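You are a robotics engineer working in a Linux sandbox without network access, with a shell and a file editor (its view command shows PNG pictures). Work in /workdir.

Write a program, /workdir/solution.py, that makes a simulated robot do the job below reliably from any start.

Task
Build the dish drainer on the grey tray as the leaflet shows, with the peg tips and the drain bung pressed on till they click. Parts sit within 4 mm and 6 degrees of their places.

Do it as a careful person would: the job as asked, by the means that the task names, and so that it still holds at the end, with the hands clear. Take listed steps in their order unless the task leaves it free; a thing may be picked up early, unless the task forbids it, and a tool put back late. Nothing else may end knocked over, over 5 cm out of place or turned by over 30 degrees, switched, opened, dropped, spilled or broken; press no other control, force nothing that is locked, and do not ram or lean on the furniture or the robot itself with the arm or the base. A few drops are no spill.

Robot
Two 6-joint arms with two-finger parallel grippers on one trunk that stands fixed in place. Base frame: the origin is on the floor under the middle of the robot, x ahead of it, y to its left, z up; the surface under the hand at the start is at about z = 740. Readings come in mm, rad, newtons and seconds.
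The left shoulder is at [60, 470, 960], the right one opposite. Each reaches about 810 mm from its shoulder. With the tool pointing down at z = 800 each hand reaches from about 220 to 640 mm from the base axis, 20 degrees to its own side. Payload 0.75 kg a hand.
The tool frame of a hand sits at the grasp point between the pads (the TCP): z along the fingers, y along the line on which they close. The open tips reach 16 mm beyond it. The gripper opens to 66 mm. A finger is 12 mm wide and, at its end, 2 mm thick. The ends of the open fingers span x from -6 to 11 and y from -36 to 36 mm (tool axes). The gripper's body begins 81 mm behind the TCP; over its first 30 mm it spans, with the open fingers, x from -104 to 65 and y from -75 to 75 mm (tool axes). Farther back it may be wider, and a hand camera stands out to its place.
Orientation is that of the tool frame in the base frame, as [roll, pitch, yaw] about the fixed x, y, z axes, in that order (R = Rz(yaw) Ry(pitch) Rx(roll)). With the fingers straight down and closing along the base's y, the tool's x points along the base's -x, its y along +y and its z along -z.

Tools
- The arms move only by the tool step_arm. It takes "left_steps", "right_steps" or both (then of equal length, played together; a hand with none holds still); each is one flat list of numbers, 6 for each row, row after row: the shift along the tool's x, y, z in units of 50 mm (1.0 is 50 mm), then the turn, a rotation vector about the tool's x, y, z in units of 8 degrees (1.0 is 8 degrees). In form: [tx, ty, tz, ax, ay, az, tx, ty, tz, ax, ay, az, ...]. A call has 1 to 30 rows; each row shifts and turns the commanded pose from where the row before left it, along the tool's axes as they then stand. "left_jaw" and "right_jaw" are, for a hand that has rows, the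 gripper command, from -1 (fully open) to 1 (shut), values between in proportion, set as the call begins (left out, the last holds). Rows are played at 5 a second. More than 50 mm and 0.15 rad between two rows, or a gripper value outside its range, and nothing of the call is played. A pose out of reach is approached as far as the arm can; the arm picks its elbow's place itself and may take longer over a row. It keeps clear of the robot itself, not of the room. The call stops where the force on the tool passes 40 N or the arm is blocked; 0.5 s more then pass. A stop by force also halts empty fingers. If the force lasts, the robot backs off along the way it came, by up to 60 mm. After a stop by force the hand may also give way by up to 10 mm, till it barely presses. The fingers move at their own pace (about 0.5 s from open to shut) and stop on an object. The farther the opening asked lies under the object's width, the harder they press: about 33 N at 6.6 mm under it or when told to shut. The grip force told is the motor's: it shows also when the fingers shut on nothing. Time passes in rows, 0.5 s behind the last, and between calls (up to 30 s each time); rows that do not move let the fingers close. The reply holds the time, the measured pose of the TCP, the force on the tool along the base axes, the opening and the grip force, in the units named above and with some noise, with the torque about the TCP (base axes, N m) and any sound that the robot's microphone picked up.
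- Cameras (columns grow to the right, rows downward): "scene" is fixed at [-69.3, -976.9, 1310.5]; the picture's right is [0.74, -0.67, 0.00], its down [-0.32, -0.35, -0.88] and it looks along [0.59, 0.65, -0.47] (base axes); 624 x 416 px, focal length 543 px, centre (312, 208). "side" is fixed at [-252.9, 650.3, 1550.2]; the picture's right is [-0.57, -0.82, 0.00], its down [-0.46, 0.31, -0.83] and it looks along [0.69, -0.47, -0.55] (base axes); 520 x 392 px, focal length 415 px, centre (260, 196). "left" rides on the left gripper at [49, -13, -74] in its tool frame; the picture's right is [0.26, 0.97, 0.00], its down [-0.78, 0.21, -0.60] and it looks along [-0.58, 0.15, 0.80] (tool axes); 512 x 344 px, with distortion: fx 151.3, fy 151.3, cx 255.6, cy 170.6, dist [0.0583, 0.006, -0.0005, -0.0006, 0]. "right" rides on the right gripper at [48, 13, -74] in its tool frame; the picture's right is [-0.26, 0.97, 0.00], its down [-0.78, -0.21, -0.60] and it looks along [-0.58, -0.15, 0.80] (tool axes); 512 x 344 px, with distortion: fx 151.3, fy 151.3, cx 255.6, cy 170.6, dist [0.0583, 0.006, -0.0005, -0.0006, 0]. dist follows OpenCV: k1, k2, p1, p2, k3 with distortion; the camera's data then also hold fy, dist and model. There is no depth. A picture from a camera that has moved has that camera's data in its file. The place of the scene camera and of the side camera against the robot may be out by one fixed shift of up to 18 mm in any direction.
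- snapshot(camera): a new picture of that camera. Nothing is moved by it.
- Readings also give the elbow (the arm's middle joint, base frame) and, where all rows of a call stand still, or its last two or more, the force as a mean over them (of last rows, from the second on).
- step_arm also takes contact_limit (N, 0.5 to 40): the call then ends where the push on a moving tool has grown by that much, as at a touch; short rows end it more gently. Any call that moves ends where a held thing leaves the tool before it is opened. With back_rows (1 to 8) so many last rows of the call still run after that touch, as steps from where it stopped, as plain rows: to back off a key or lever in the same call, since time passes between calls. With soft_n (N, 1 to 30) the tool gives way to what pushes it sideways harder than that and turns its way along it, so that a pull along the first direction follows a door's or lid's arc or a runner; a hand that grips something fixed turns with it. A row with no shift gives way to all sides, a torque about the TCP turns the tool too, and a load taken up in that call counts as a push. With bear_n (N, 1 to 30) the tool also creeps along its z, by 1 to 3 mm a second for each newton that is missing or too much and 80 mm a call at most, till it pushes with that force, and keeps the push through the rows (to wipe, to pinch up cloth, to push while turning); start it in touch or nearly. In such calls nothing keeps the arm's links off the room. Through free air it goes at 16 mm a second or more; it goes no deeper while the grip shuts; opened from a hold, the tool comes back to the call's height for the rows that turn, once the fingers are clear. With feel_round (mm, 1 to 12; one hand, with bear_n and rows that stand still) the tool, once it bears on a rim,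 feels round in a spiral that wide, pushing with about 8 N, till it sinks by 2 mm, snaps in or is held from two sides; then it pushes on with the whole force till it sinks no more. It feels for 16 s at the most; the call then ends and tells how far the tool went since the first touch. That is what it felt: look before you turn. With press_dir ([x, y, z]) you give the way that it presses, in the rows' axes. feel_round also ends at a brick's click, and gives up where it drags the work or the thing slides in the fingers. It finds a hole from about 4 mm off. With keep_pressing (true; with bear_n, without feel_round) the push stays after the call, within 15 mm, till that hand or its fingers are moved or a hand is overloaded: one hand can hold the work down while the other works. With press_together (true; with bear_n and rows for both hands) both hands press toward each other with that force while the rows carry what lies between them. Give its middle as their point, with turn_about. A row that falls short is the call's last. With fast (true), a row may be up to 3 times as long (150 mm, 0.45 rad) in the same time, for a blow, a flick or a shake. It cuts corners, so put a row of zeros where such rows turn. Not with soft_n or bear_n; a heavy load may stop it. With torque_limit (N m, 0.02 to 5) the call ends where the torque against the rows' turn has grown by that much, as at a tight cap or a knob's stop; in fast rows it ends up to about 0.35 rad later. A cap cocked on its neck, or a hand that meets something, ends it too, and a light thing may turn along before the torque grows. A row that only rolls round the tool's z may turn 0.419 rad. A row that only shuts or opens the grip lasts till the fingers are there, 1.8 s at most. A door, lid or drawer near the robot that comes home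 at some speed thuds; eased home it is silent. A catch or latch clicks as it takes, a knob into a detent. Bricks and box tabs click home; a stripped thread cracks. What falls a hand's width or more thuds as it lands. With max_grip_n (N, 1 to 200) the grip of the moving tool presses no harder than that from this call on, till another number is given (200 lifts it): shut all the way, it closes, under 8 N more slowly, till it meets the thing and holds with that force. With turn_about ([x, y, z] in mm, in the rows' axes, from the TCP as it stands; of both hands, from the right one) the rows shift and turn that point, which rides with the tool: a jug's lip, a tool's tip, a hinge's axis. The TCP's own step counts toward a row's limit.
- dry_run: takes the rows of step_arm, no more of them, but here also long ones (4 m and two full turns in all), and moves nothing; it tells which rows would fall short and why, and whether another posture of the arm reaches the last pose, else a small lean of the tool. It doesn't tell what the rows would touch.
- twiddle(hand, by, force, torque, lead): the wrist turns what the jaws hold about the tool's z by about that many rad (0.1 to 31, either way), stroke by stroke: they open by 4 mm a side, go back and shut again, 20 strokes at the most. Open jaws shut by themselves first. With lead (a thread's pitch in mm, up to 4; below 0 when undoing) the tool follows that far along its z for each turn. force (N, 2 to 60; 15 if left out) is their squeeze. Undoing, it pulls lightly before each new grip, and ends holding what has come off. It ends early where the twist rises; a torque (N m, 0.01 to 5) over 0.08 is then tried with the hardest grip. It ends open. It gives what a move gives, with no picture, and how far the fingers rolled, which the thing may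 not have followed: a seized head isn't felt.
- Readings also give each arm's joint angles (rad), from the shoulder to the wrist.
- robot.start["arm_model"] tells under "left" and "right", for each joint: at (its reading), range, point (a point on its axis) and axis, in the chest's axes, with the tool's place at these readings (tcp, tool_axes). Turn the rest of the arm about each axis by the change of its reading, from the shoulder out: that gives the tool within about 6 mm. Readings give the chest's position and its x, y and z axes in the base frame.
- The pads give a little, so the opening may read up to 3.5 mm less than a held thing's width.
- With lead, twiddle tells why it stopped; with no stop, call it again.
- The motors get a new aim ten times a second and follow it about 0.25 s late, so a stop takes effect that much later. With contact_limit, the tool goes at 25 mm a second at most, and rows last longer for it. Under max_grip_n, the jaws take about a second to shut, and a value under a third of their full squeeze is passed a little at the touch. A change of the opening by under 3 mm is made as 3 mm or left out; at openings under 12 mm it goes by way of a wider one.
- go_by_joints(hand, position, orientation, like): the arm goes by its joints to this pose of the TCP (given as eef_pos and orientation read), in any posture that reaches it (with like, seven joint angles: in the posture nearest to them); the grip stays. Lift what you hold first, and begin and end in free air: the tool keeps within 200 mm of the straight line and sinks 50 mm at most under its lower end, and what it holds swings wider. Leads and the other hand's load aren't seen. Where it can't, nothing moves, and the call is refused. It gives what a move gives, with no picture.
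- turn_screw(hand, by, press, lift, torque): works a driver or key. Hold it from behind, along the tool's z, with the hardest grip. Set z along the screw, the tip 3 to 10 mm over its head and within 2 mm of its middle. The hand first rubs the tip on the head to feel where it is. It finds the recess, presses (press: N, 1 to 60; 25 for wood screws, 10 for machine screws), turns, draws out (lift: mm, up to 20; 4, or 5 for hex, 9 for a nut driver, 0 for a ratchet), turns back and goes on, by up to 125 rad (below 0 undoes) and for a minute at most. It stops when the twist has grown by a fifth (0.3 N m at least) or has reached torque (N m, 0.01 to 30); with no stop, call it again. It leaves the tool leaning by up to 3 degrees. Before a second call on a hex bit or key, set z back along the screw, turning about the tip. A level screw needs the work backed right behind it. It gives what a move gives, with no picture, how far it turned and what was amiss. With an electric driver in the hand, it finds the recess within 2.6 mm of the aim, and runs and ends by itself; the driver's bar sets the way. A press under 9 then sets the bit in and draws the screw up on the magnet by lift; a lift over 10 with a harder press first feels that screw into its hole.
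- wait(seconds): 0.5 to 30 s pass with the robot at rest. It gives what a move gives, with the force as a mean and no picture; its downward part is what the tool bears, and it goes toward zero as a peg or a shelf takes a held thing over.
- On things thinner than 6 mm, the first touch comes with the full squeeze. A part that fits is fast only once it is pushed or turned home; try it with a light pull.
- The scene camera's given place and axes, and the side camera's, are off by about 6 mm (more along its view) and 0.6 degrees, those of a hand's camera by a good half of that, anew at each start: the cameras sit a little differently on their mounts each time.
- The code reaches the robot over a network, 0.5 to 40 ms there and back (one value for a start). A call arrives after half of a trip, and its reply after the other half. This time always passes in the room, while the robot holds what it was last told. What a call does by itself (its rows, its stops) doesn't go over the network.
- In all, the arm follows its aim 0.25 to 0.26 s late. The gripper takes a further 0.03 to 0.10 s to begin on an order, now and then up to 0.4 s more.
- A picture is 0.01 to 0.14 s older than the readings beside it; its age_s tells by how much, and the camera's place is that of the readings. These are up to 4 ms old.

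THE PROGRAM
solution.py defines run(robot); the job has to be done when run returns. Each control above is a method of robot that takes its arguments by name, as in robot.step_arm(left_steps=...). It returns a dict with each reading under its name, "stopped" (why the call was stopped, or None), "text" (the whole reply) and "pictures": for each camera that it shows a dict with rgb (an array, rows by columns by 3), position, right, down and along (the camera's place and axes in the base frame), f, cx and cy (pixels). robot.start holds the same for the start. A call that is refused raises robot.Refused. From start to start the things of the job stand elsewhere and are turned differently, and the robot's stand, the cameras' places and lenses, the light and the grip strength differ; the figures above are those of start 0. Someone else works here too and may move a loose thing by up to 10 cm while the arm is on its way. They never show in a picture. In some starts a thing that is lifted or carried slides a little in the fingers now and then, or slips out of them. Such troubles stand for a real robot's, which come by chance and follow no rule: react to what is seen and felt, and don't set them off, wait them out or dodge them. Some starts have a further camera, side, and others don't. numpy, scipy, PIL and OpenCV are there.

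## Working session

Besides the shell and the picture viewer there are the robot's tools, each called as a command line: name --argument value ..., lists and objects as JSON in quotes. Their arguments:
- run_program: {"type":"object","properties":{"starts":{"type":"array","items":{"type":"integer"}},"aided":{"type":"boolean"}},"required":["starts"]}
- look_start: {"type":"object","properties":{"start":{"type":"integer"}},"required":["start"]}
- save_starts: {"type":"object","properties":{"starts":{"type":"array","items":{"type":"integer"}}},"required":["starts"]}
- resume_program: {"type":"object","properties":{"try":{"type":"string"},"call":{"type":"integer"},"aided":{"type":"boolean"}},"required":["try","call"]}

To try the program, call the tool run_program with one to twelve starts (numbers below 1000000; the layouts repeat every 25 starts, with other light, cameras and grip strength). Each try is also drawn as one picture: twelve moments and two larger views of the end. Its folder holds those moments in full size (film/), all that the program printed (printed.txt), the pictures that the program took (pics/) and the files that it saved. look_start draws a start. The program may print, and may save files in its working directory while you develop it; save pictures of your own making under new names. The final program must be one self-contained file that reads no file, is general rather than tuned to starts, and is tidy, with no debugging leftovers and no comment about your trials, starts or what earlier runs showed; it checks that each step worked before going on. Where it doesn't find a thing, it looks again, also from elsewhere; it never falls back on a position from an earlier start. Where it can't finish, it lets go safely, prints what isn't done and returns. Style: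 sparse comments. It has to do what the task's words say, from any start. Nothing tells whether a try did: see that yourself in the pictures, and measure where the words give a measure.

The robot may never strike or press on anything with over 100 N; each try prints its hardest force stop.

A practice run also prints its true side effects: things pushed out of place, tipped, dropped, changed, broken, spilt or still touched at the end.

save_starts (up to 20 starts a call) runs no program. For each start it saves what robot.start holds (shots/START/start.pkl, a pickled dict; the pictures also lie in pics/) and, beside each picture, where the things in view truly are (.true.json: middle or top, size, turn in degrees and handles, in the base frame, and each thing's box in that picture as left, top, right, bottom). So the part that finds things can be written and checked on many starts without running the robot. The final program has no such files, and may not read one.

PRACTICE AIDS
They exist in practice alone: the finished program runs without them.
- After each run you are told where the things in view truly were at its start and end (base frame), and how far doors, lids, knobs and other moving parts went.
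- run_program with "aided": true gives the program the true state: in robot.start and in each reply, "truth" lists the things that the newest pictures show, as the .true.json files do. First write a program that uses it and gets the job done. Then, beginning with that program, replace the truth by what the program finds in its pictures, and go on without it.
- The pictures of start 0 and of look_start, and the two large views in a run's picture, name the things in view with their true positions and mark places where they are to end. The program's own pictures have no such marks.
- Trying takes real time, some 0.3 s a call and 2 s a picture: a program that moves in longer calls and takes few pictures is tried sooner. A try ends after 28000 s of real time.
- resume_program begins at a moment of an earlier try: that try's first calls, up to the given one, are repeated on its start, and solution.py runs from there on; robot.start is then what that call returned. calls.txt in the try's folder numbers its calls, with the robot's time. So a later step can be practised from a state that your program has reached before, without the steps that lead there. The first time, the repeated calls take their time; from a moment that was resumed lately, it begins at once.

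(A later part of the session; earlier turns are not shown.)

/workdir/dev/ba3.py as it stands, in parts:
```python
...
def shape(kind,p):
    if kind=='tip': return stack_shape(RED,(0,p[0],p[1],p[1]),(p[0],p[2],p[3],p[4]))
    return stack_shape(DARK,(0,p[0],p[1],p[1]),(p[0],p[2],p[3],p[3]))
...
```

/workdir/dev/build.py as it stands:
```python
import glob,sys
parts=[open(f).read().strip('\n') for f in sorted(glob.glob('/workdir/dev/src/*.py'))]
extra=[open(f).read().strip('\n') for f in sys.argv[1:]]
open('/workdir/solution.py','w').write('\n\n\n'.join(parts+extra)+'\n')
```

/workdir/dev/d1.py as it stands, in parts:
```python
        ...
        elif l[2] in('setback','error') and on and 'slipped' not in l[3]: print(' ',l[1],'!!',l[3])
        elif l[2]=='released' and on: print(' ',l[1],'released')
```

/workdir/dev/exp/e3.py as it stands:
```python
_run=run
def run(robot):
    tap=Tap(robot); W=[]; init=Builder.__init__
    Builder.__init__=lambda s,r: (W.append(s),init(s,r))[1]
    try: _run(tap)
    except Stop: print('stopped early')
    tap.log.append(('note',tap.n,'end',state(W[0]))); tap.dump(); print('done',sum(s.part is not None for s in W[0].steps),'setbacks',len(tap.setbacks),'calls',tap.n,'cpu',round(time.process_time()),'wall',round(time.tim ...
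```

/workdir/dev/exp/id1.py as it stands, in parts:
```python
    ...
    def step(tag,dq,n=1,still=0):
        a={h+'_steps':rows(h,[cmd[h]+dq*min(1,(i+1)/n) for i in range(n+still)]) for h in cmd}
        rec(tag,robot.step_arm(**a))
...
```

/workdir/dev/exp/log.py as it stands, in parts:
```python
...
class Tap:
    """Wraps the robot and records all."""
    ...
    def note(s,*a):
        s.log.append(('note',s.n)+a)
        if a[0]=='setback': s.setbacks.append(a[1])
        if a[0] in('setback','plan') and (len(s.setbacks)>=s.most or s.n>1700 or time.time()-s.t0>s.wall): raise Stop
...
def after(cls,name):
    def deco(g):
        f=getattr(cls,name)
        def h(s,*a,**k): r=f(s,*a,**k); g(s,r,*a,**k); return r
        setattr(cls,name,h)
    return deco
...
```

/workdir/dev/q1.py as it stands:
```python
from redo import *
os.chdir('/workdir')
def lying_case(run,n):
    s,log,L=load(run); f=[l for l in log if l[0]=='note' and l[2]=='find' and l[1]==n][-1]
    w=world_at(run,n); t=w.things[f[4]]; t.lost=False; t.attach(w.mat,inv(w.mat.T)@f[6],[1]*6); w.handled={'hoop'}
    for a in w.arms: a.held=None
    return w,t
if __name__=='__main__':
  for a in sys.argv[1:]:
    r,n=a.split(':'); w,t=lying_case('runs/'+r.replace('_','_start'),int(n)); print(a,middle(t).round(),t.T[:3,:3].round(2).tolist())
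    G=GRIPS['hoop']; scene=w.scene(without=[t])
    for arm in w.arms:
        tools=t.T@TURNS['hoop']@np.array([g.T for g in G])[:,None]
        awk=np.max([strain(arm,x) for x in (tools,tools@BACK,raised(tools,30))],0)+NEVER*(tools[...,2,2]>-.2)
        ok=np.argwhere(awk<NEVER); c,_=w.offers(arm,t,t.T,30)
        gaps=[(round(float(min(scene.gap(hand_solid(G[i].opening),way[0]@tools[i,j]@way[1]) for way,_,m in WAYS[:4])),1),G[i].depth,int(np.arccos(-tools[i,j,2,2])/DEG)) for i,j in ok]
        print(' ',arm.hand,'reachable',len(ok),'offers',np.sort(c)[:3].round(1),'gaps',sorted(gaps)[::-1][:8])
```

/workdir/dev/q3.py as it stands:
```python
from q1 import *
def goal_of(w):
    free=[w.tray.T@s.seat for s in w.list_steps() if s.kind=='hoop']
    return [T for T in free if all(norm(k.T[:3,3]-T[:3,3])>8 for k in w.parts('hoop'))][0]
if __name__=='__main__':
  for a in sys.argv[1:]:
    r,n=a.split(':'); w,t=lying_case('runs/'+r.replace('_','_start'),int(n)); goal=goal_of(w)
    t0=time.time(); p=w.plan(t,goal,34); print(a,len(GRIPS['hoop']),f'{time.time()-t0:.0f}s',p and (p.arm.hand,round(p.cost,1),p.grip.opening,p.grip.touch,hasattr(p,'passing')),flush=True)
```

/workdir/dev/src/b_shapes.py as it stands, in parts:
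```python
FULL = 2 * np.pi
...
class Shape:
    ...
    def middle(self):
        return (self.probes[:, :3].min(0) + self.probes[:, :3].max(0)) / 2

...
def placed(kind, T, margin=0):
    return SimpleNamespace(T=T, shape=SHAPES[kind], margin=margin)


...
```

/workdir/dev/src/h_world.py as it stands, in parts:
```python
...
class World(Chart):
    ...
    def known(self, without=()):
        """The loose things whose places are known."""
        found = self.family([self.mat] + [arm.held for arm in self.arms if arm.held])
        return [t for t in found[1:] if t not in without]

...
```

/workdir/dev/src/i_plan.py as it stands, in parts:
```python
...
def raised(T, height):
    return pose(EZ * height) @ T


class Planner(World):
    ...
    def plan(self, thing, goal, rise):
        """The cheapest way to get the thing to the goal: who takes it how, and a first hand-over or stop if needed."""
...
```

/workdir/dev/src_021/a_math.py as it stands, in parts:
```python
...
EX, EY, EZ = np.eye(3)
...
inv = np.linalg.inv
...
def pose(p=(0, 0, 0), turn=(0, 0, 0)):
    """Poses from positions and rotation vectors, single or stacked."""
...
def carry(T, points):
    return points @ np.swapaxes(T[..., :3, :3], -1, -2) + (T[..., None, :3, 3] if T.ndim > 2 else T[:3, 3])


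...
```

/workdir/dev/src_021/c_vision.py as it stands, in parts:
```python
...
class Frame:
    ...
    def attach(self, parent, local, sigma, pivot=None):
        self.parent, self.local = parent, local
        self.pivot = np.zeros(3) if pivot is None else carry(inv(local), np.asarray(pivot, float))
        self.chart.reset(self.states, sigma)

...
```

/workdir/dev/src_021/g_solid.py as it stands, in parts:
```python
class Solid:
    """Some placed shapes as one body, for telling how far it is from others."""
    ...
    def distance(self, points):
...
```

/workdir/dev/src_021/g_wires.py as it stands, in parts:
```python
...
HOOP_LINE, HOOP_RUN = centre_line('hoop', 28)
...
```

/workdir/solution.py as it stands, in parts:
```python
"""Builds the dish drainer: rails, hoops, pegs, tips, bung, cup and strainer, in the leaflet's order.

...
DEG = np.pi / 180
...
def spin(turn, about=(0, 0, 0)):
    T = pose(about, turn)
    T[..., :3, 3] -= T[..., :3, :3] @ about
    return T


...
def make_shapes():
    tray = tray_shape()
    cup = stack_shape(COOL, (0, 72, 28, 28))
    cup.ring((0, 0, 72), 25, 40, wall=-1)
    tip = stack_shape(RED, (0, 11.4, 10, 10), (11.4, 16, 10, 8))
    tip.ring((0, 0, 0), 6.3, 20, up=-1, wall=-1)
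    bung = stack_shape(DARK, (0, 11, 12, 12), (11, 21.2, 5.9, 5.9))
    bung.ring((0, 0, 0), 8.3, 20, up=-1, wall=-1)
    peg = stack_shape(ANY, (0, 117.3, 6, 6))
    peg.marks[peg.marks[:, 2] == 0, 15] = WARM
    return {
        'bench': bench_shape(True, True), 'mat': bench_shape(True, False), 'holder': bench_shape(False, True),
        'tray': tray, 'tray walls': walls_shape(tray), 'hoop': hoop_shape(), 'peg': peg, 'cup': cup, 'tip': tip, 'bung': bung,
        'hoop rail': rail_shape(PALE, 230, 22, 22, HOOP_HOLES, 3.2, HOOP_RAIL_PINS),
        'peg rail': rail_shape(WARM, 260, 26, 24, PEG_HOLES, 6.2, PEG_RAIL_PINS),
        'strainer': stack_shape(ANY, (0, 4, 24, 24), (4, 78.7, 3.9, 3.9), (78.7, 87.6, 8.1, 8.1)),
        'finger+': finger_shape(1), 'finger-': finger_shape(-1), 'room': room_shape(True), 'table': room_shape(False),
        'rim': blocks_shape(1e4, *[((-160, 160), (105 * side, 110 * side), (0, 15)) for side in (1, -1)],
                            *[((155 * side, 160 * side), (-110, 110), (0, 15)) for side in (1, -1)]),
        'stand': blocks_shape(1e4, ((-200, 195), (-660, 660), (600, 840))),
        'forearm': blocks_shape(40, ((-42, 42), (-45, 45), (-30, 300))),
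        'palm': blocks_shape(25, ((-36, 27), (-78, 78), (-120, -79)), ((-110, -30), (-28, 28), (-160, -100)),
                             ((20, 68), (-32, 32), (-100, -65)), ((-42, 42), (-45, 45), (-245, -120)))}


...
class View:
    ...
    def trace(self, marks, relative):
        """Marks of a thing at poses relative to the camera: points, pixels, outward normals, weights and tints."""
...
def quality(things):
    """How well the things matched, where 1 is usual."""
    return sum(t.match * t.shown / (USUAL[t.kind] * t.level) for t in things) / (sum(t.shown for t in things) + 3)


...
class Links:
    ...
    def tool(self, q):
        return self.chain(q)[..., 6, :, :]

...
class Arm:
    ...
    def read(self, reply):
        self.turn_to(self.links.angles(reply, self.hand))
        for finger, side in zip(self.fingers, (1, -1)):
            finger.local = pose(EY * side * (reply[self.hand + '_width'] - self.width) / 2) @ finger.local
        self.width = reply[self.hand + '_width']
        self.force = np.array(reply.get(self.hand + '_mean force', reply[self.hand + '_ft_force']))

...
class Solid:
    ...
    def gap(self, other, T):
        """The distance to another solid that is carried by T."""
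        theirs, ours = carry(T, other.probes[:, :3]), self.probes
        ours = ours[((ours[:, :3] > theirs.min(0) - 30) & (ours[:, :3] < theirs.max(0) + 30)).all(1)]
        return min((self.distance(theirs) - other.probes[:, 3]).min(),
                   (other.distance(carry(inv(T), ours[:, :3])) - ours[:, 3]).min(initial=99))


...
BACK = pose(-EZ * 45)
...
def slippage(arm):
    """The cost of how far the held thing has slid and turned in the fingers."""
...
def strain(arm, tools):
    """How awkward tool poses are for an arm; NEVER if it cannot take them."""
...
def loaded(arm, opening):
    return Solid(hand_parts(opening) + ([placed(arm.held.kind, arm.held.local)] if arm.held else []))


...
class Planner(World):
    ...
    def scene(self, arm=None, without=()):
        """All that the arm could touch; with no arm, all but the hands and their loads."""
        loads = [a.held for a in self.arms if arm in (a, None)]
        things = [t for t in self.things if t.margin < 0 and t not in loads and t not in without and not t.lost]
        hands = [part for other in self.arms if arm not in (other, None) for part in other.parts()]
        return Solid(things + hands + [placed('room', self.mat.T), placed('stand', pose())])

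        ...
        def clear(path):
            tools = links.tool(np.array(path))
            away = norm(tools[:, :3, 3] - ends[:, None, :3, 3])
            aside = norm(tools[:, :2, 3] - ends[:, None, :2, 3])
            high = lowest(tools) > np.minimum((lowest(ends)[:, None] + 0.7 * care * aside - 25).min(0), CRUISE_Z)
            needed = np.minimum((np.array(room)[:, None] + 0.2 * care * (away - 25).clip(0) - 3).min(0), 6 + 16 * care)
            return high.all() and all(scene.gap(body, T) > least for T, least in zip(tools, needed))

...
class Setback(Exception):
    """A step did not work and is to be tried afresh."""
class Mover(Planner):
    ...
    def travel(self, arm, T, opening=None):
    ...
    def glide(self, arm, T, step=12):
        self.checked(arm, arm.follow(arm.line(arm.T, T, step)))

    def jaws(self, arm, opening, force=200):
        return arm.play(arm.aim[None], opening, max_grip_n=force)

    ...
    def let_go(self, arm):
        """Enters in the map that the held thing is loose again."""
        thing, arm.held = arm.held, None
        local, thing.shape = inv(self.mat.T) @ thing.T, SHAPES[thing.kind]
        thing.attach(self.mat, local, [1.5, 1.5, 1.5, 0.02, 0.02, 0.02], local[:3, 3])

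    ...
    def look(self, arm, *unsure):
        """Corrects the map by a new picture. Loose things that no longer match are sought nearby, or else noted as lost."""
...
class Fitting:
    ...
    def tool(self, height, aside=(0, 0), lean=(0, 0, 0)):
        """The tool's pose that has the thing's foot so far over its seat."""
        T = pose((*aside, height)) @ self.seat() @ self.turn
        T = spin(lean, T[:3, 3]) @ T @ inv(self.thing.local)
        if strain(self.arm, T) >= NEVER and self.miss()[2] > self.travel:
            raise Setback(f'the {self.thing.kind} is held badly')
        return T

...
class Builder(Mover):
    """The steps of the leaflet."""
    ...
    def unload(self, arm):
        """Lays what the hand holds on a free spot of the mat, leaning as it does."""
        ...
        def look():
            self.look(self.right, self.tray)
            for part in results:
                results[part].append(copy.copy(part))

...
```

```bash
cd /workdir; cat > dev/q4.py <<'E'
from q3 import *
rng=np.random.default_rng(int(sys.argv[1]))
for a in sys.argv[2:]:
    r,n=a.split(':'); w,t=lying_case('runs/'+r.replace('_','_start'),int(n)); goal=goal_of(w); others=Solid(w.known([t])+[placed('table',w.mat.T),placed('rim',w.tray.T)]); out=[]
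    while len(out)<9:
        T=pose(carry(w.mat.T,np.r_[rng.uniform((-300,-330),(40,120)),0]),EZ*rng.uniform(0,FULL))@pose(turn=EX*np.pi/2)@pose(-t.shape.middle)
        for h in (-7,3,8,25):
            X=raised(T,h); d=others.distance(carry(X,HOOP_LINE))-3
            if d.min()>-.5 and (d<.5).mean()>.7: break
        else: continue
        t.attach(w.mat,inv(w.mat.T)@X,[1]*6); p=w.plan(t,goal,34); out.append((middle(t).round().astype(int).tolist(),p and (p.arm.hand[0],round(float(p.cost)))))
    print(a,out,flush=True)
E
(python dev/q4.py 1 021_202:509 021_211:549 021_205:204 > /tmp/a0 2>&1 &); python dev/q4.py 2 021_212:506 021_215:401 021_223:524; sleep 8; cat /tmp/a0
```

```text
021_212:506 [([488, 7, 776], ('l', 15)), ([455, -25, 776], ('l', 16)), ([299, 133, 754], ('l', 14)), ([391, 63, 776], ('l', 14)), ([506, 107, 776], ('l', 13)), ([389, 37, 776], ('l', 14)), ([526, 37, 776], ('l', 15)), ([449, 113, 776], ('l', 14)), ([264, -71, 755], ('l', 15))]
021_215:401 [([513, -49, 775], ('l', 18)), ([302, 4, 753], ('l', 15)), ([445, 86, 775], ('l', 15)), ([564, 24, 775], ('l', 17)), ([502, -28, 775], ('r', 39)), ([494, 71, 775], ('l', 15)), ([323, 85, 753], ('l', 13)), ([555, -33, 775], ('l', 19)), ([306, 45, 753], ('l', 13))]
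021_223:524 [([554, 189, 775], ('l', 15)), ([538, 146, 775], ('l', 14)), ([598, 91, 775], None), ([602, 166, 775], ('l', 14)), ([570, 182, 775], ('l', 14)), ([553, 138, 775], ('l', 15)), ([523, 158, 775], ('l', 14)), ([561, 118, 775], ('l', 14)), ([577, 96, 775], ('l', 18))]
021_202:509 [([590, 47, 780], ('l', 18)), ([525, -1, 780], ('r', 31)), ([558, 116, 780], ('l', 14)), ([509, 100, 779], ('l', 15)), ([546, 121, 780], ('l', 11)), ([508, 18, 780], ('l', 18)), ([556, 6, 780], ('l', 21)), ([594, 69, 780], ('l', 17)), ([519, -8, 780], ('r', 31))]
021_211:549 [([378, 33, 752], ('l', 14)), ([600, 41, 751], None), ([466, 27, 751], ('l', 14)), ([601, 195, 773], ('l', 14)), ([405, 210, 752], ('l', 14)), ([574, 103, 773], ('l', 12)), ([631, 225, 773], ('l', 14)), ([591, 288, 774], ('l', 14)), ([616, 9, 751], None)]
021_205:204 [([578, 12, 776], None), ([328, 71, 754], ('l', 15)), ([315, -61, 754], ('l', 14)), ([577, 86, 776], None), ([323, -65, 754], ('l', 14)), ([353, 147, 753], ('l', 14)), ([447, 112, 776], ('l', 16)), ([499, -29, 776], ('r', 28)), ([348, 2, 754], ('l', 14))]
```

```bash
cd /workdir; F=1 python dev/ov2.py 021_219:308r 021_219:310r 021_219:312r 021_219:314r 021_219:316r 021_219:318r 021_219:320r 021_219:322r 2>&1 | tail -3; cat dev/ov2.py
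```

```text
import sys; sys.path.insert(0,'/workdir/dev')
from ov import *
ims=[];lab=[]
for a in sys.argv[1:]:
    r,n=a.split(':'); s,log,L=looks(glob.glob('runs/'+r.replace('_','_start'))[0]); d=not n.endswith('r'); n=max(k for k in L if k<=int(n.rstrip('r')))
    ims.append(draw(*L[n][:3],z=2,crop=(0,0,512,230) if os.environ.get("F") else (70,0,440,210),dots=d)); lab.append(a)
sheet(ims,2,'dev/v/a.png',labels=lab)
```

View /workdir/dev/v/a.png

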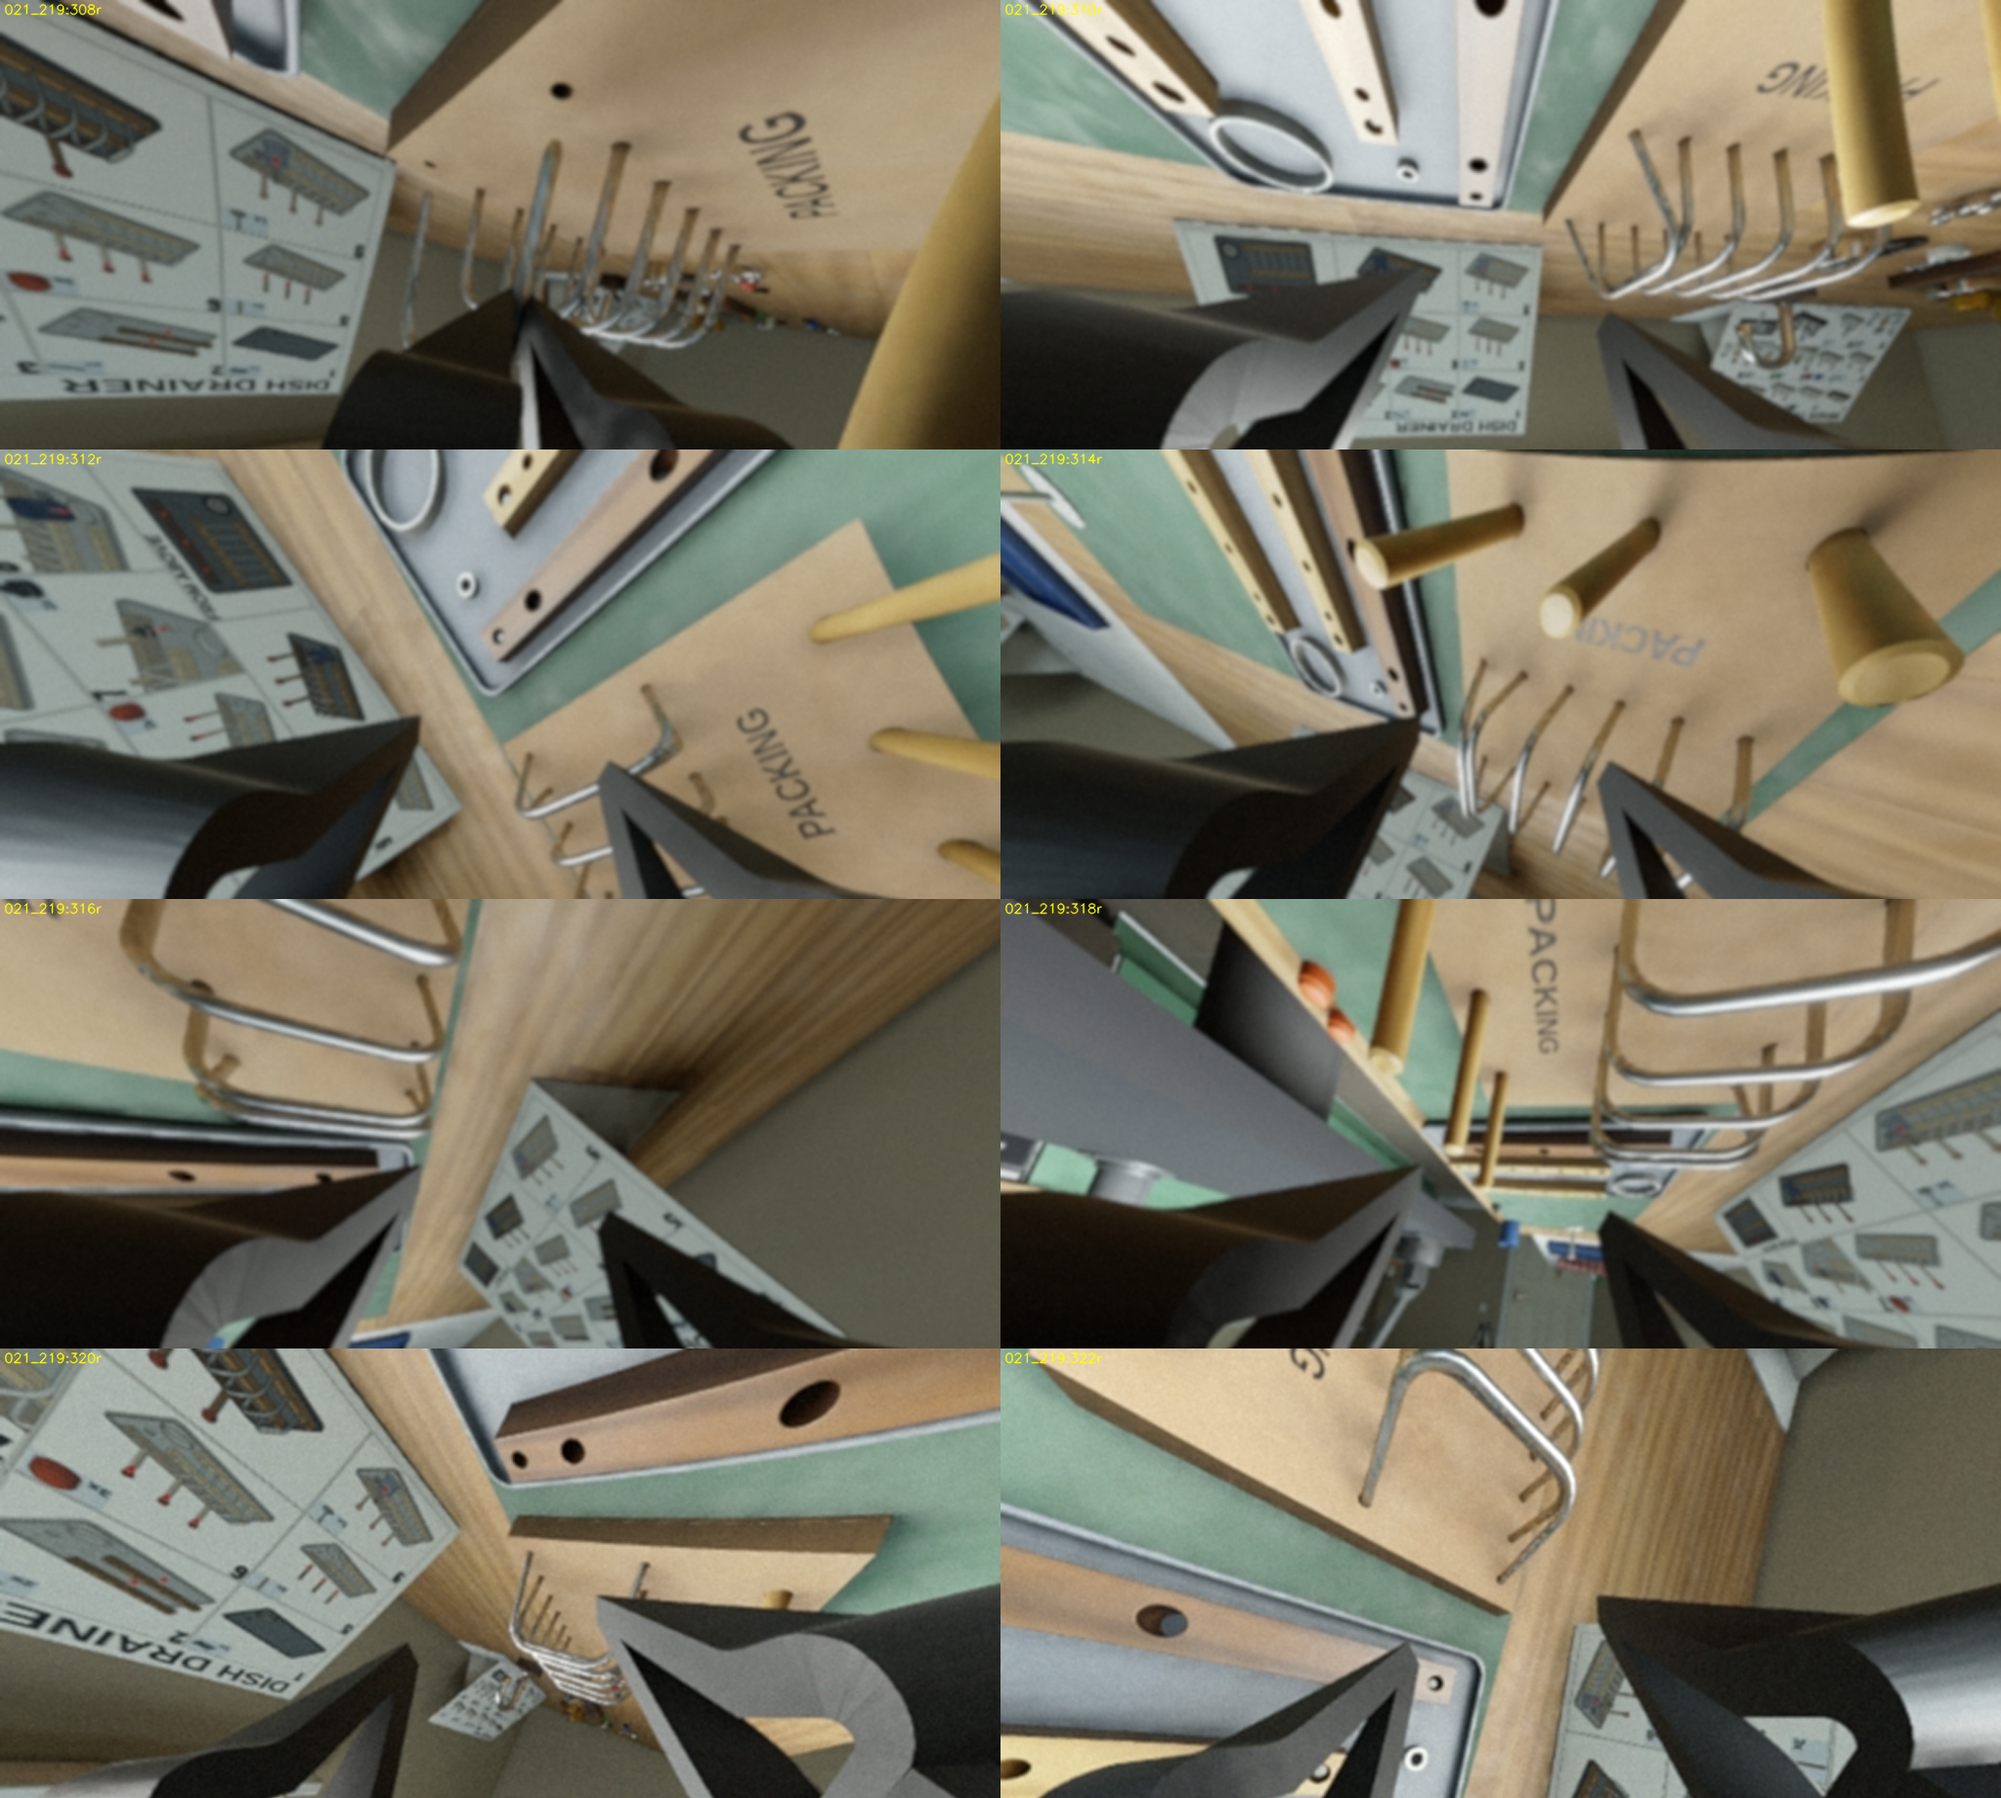

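```bash
cd /workdir; cat > dev/exp/e5.py <<'E'
Tap.most,Tap.wall=24,1150
RNG=np.random.default_rng(int(time.time()*1000)%100000); DONE=[]
_steps=Builder.list_steps
def list_steps(s):
    H=[k for k in _steps(s) if k.kind=='hoop']
    for k in H: k.on=[]
    return H
Builder.list_steps=list_steps
Builder.seat=lambda s,k: s.tray.T@k.seat
LOOSE={'peg rail': 1, 'hoop rail': 2, 'tip': 3, 'bung': 1,'cup': 1, 'strainer': 1}
def drop(s,arm):
    t=arm.held; body=loaded(arm,19)
    for _ in range(40):
        p=carry(s.mat.T,np.r_[RNG.uniform((-230,-190),(-20,60)),RNG.uniform(85,120)]); T=pose(p-middle(t))@spin(EZ*RNG.uniform(-.6,.6),middle(t))@arm.T
        if strain(arm,T)<15 and s.scene(arm).gap(body,T)>14:
            s.travel(arm,T); s.jaws(arm,25); s.trace('drop','hoop',s.things.index(t),middle(t)); s.let_go(arm); t.lost=True; s.glide(arm,arm.T@BACK); raise Setback('slipped')
    s.unload(arm); s.trace('drop','hoop',s.things.index(t),middle(t)); raise Setback('slipped')
def fit_in(s,arm,t,step):
    s.look(arm,t); s.trace('released','hoop',np.array([slippage(arm),arm.width,0]),quality([t]),t.shown,False); step.tries=0; s.failures.clear(); drop(s,arm)
Builder.fit_in=fit_in
_fetch=Builder.fetch
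def fetch(s,t,plan):
    _fetch(s,t,plan); s.trace('fetched',plan.grip.touch,plan.grip.opening,plan.arm.width,slippage(plan.arm),quality([t]),np.arccos(-plan.tool[2,2])/DEG)
    if not DONE: DONE.append(1); drop(s,plan.arm)
Builder.fetch=fetch
@after(Wires,'seek')
def _(s,r,*a): TAP[0].note('wires',r[1],r[0],len(s.views))
TAP=[]; _init=Tap.__init__
Tap.__init__=lambda s,r:(TAP.append(s),_init(s,r))[1]
E
python - <<'E'
s=open('/workdir/dev/d1.py').read()
s=s.replace("        elif l[2]=='released' and on: print(' ',l[1],'released')","        elif l[2]=='released' and on: print(' ',l[1],'released',l[4].round(1),round(l[5],2))\n        elif l[2]=='fetched' and on: print(' ',l[1],'fetched',np.round(l[3:],1))")
open('/workdir/dev/d1.py','w').write(s)
E
python dev/build.py dev/exp/log.py dev/exp/e5.py dev/exp/e3.py; python -c "
import solution" && cp -r dev/src dev/src_022
```

```text
(no output)
```

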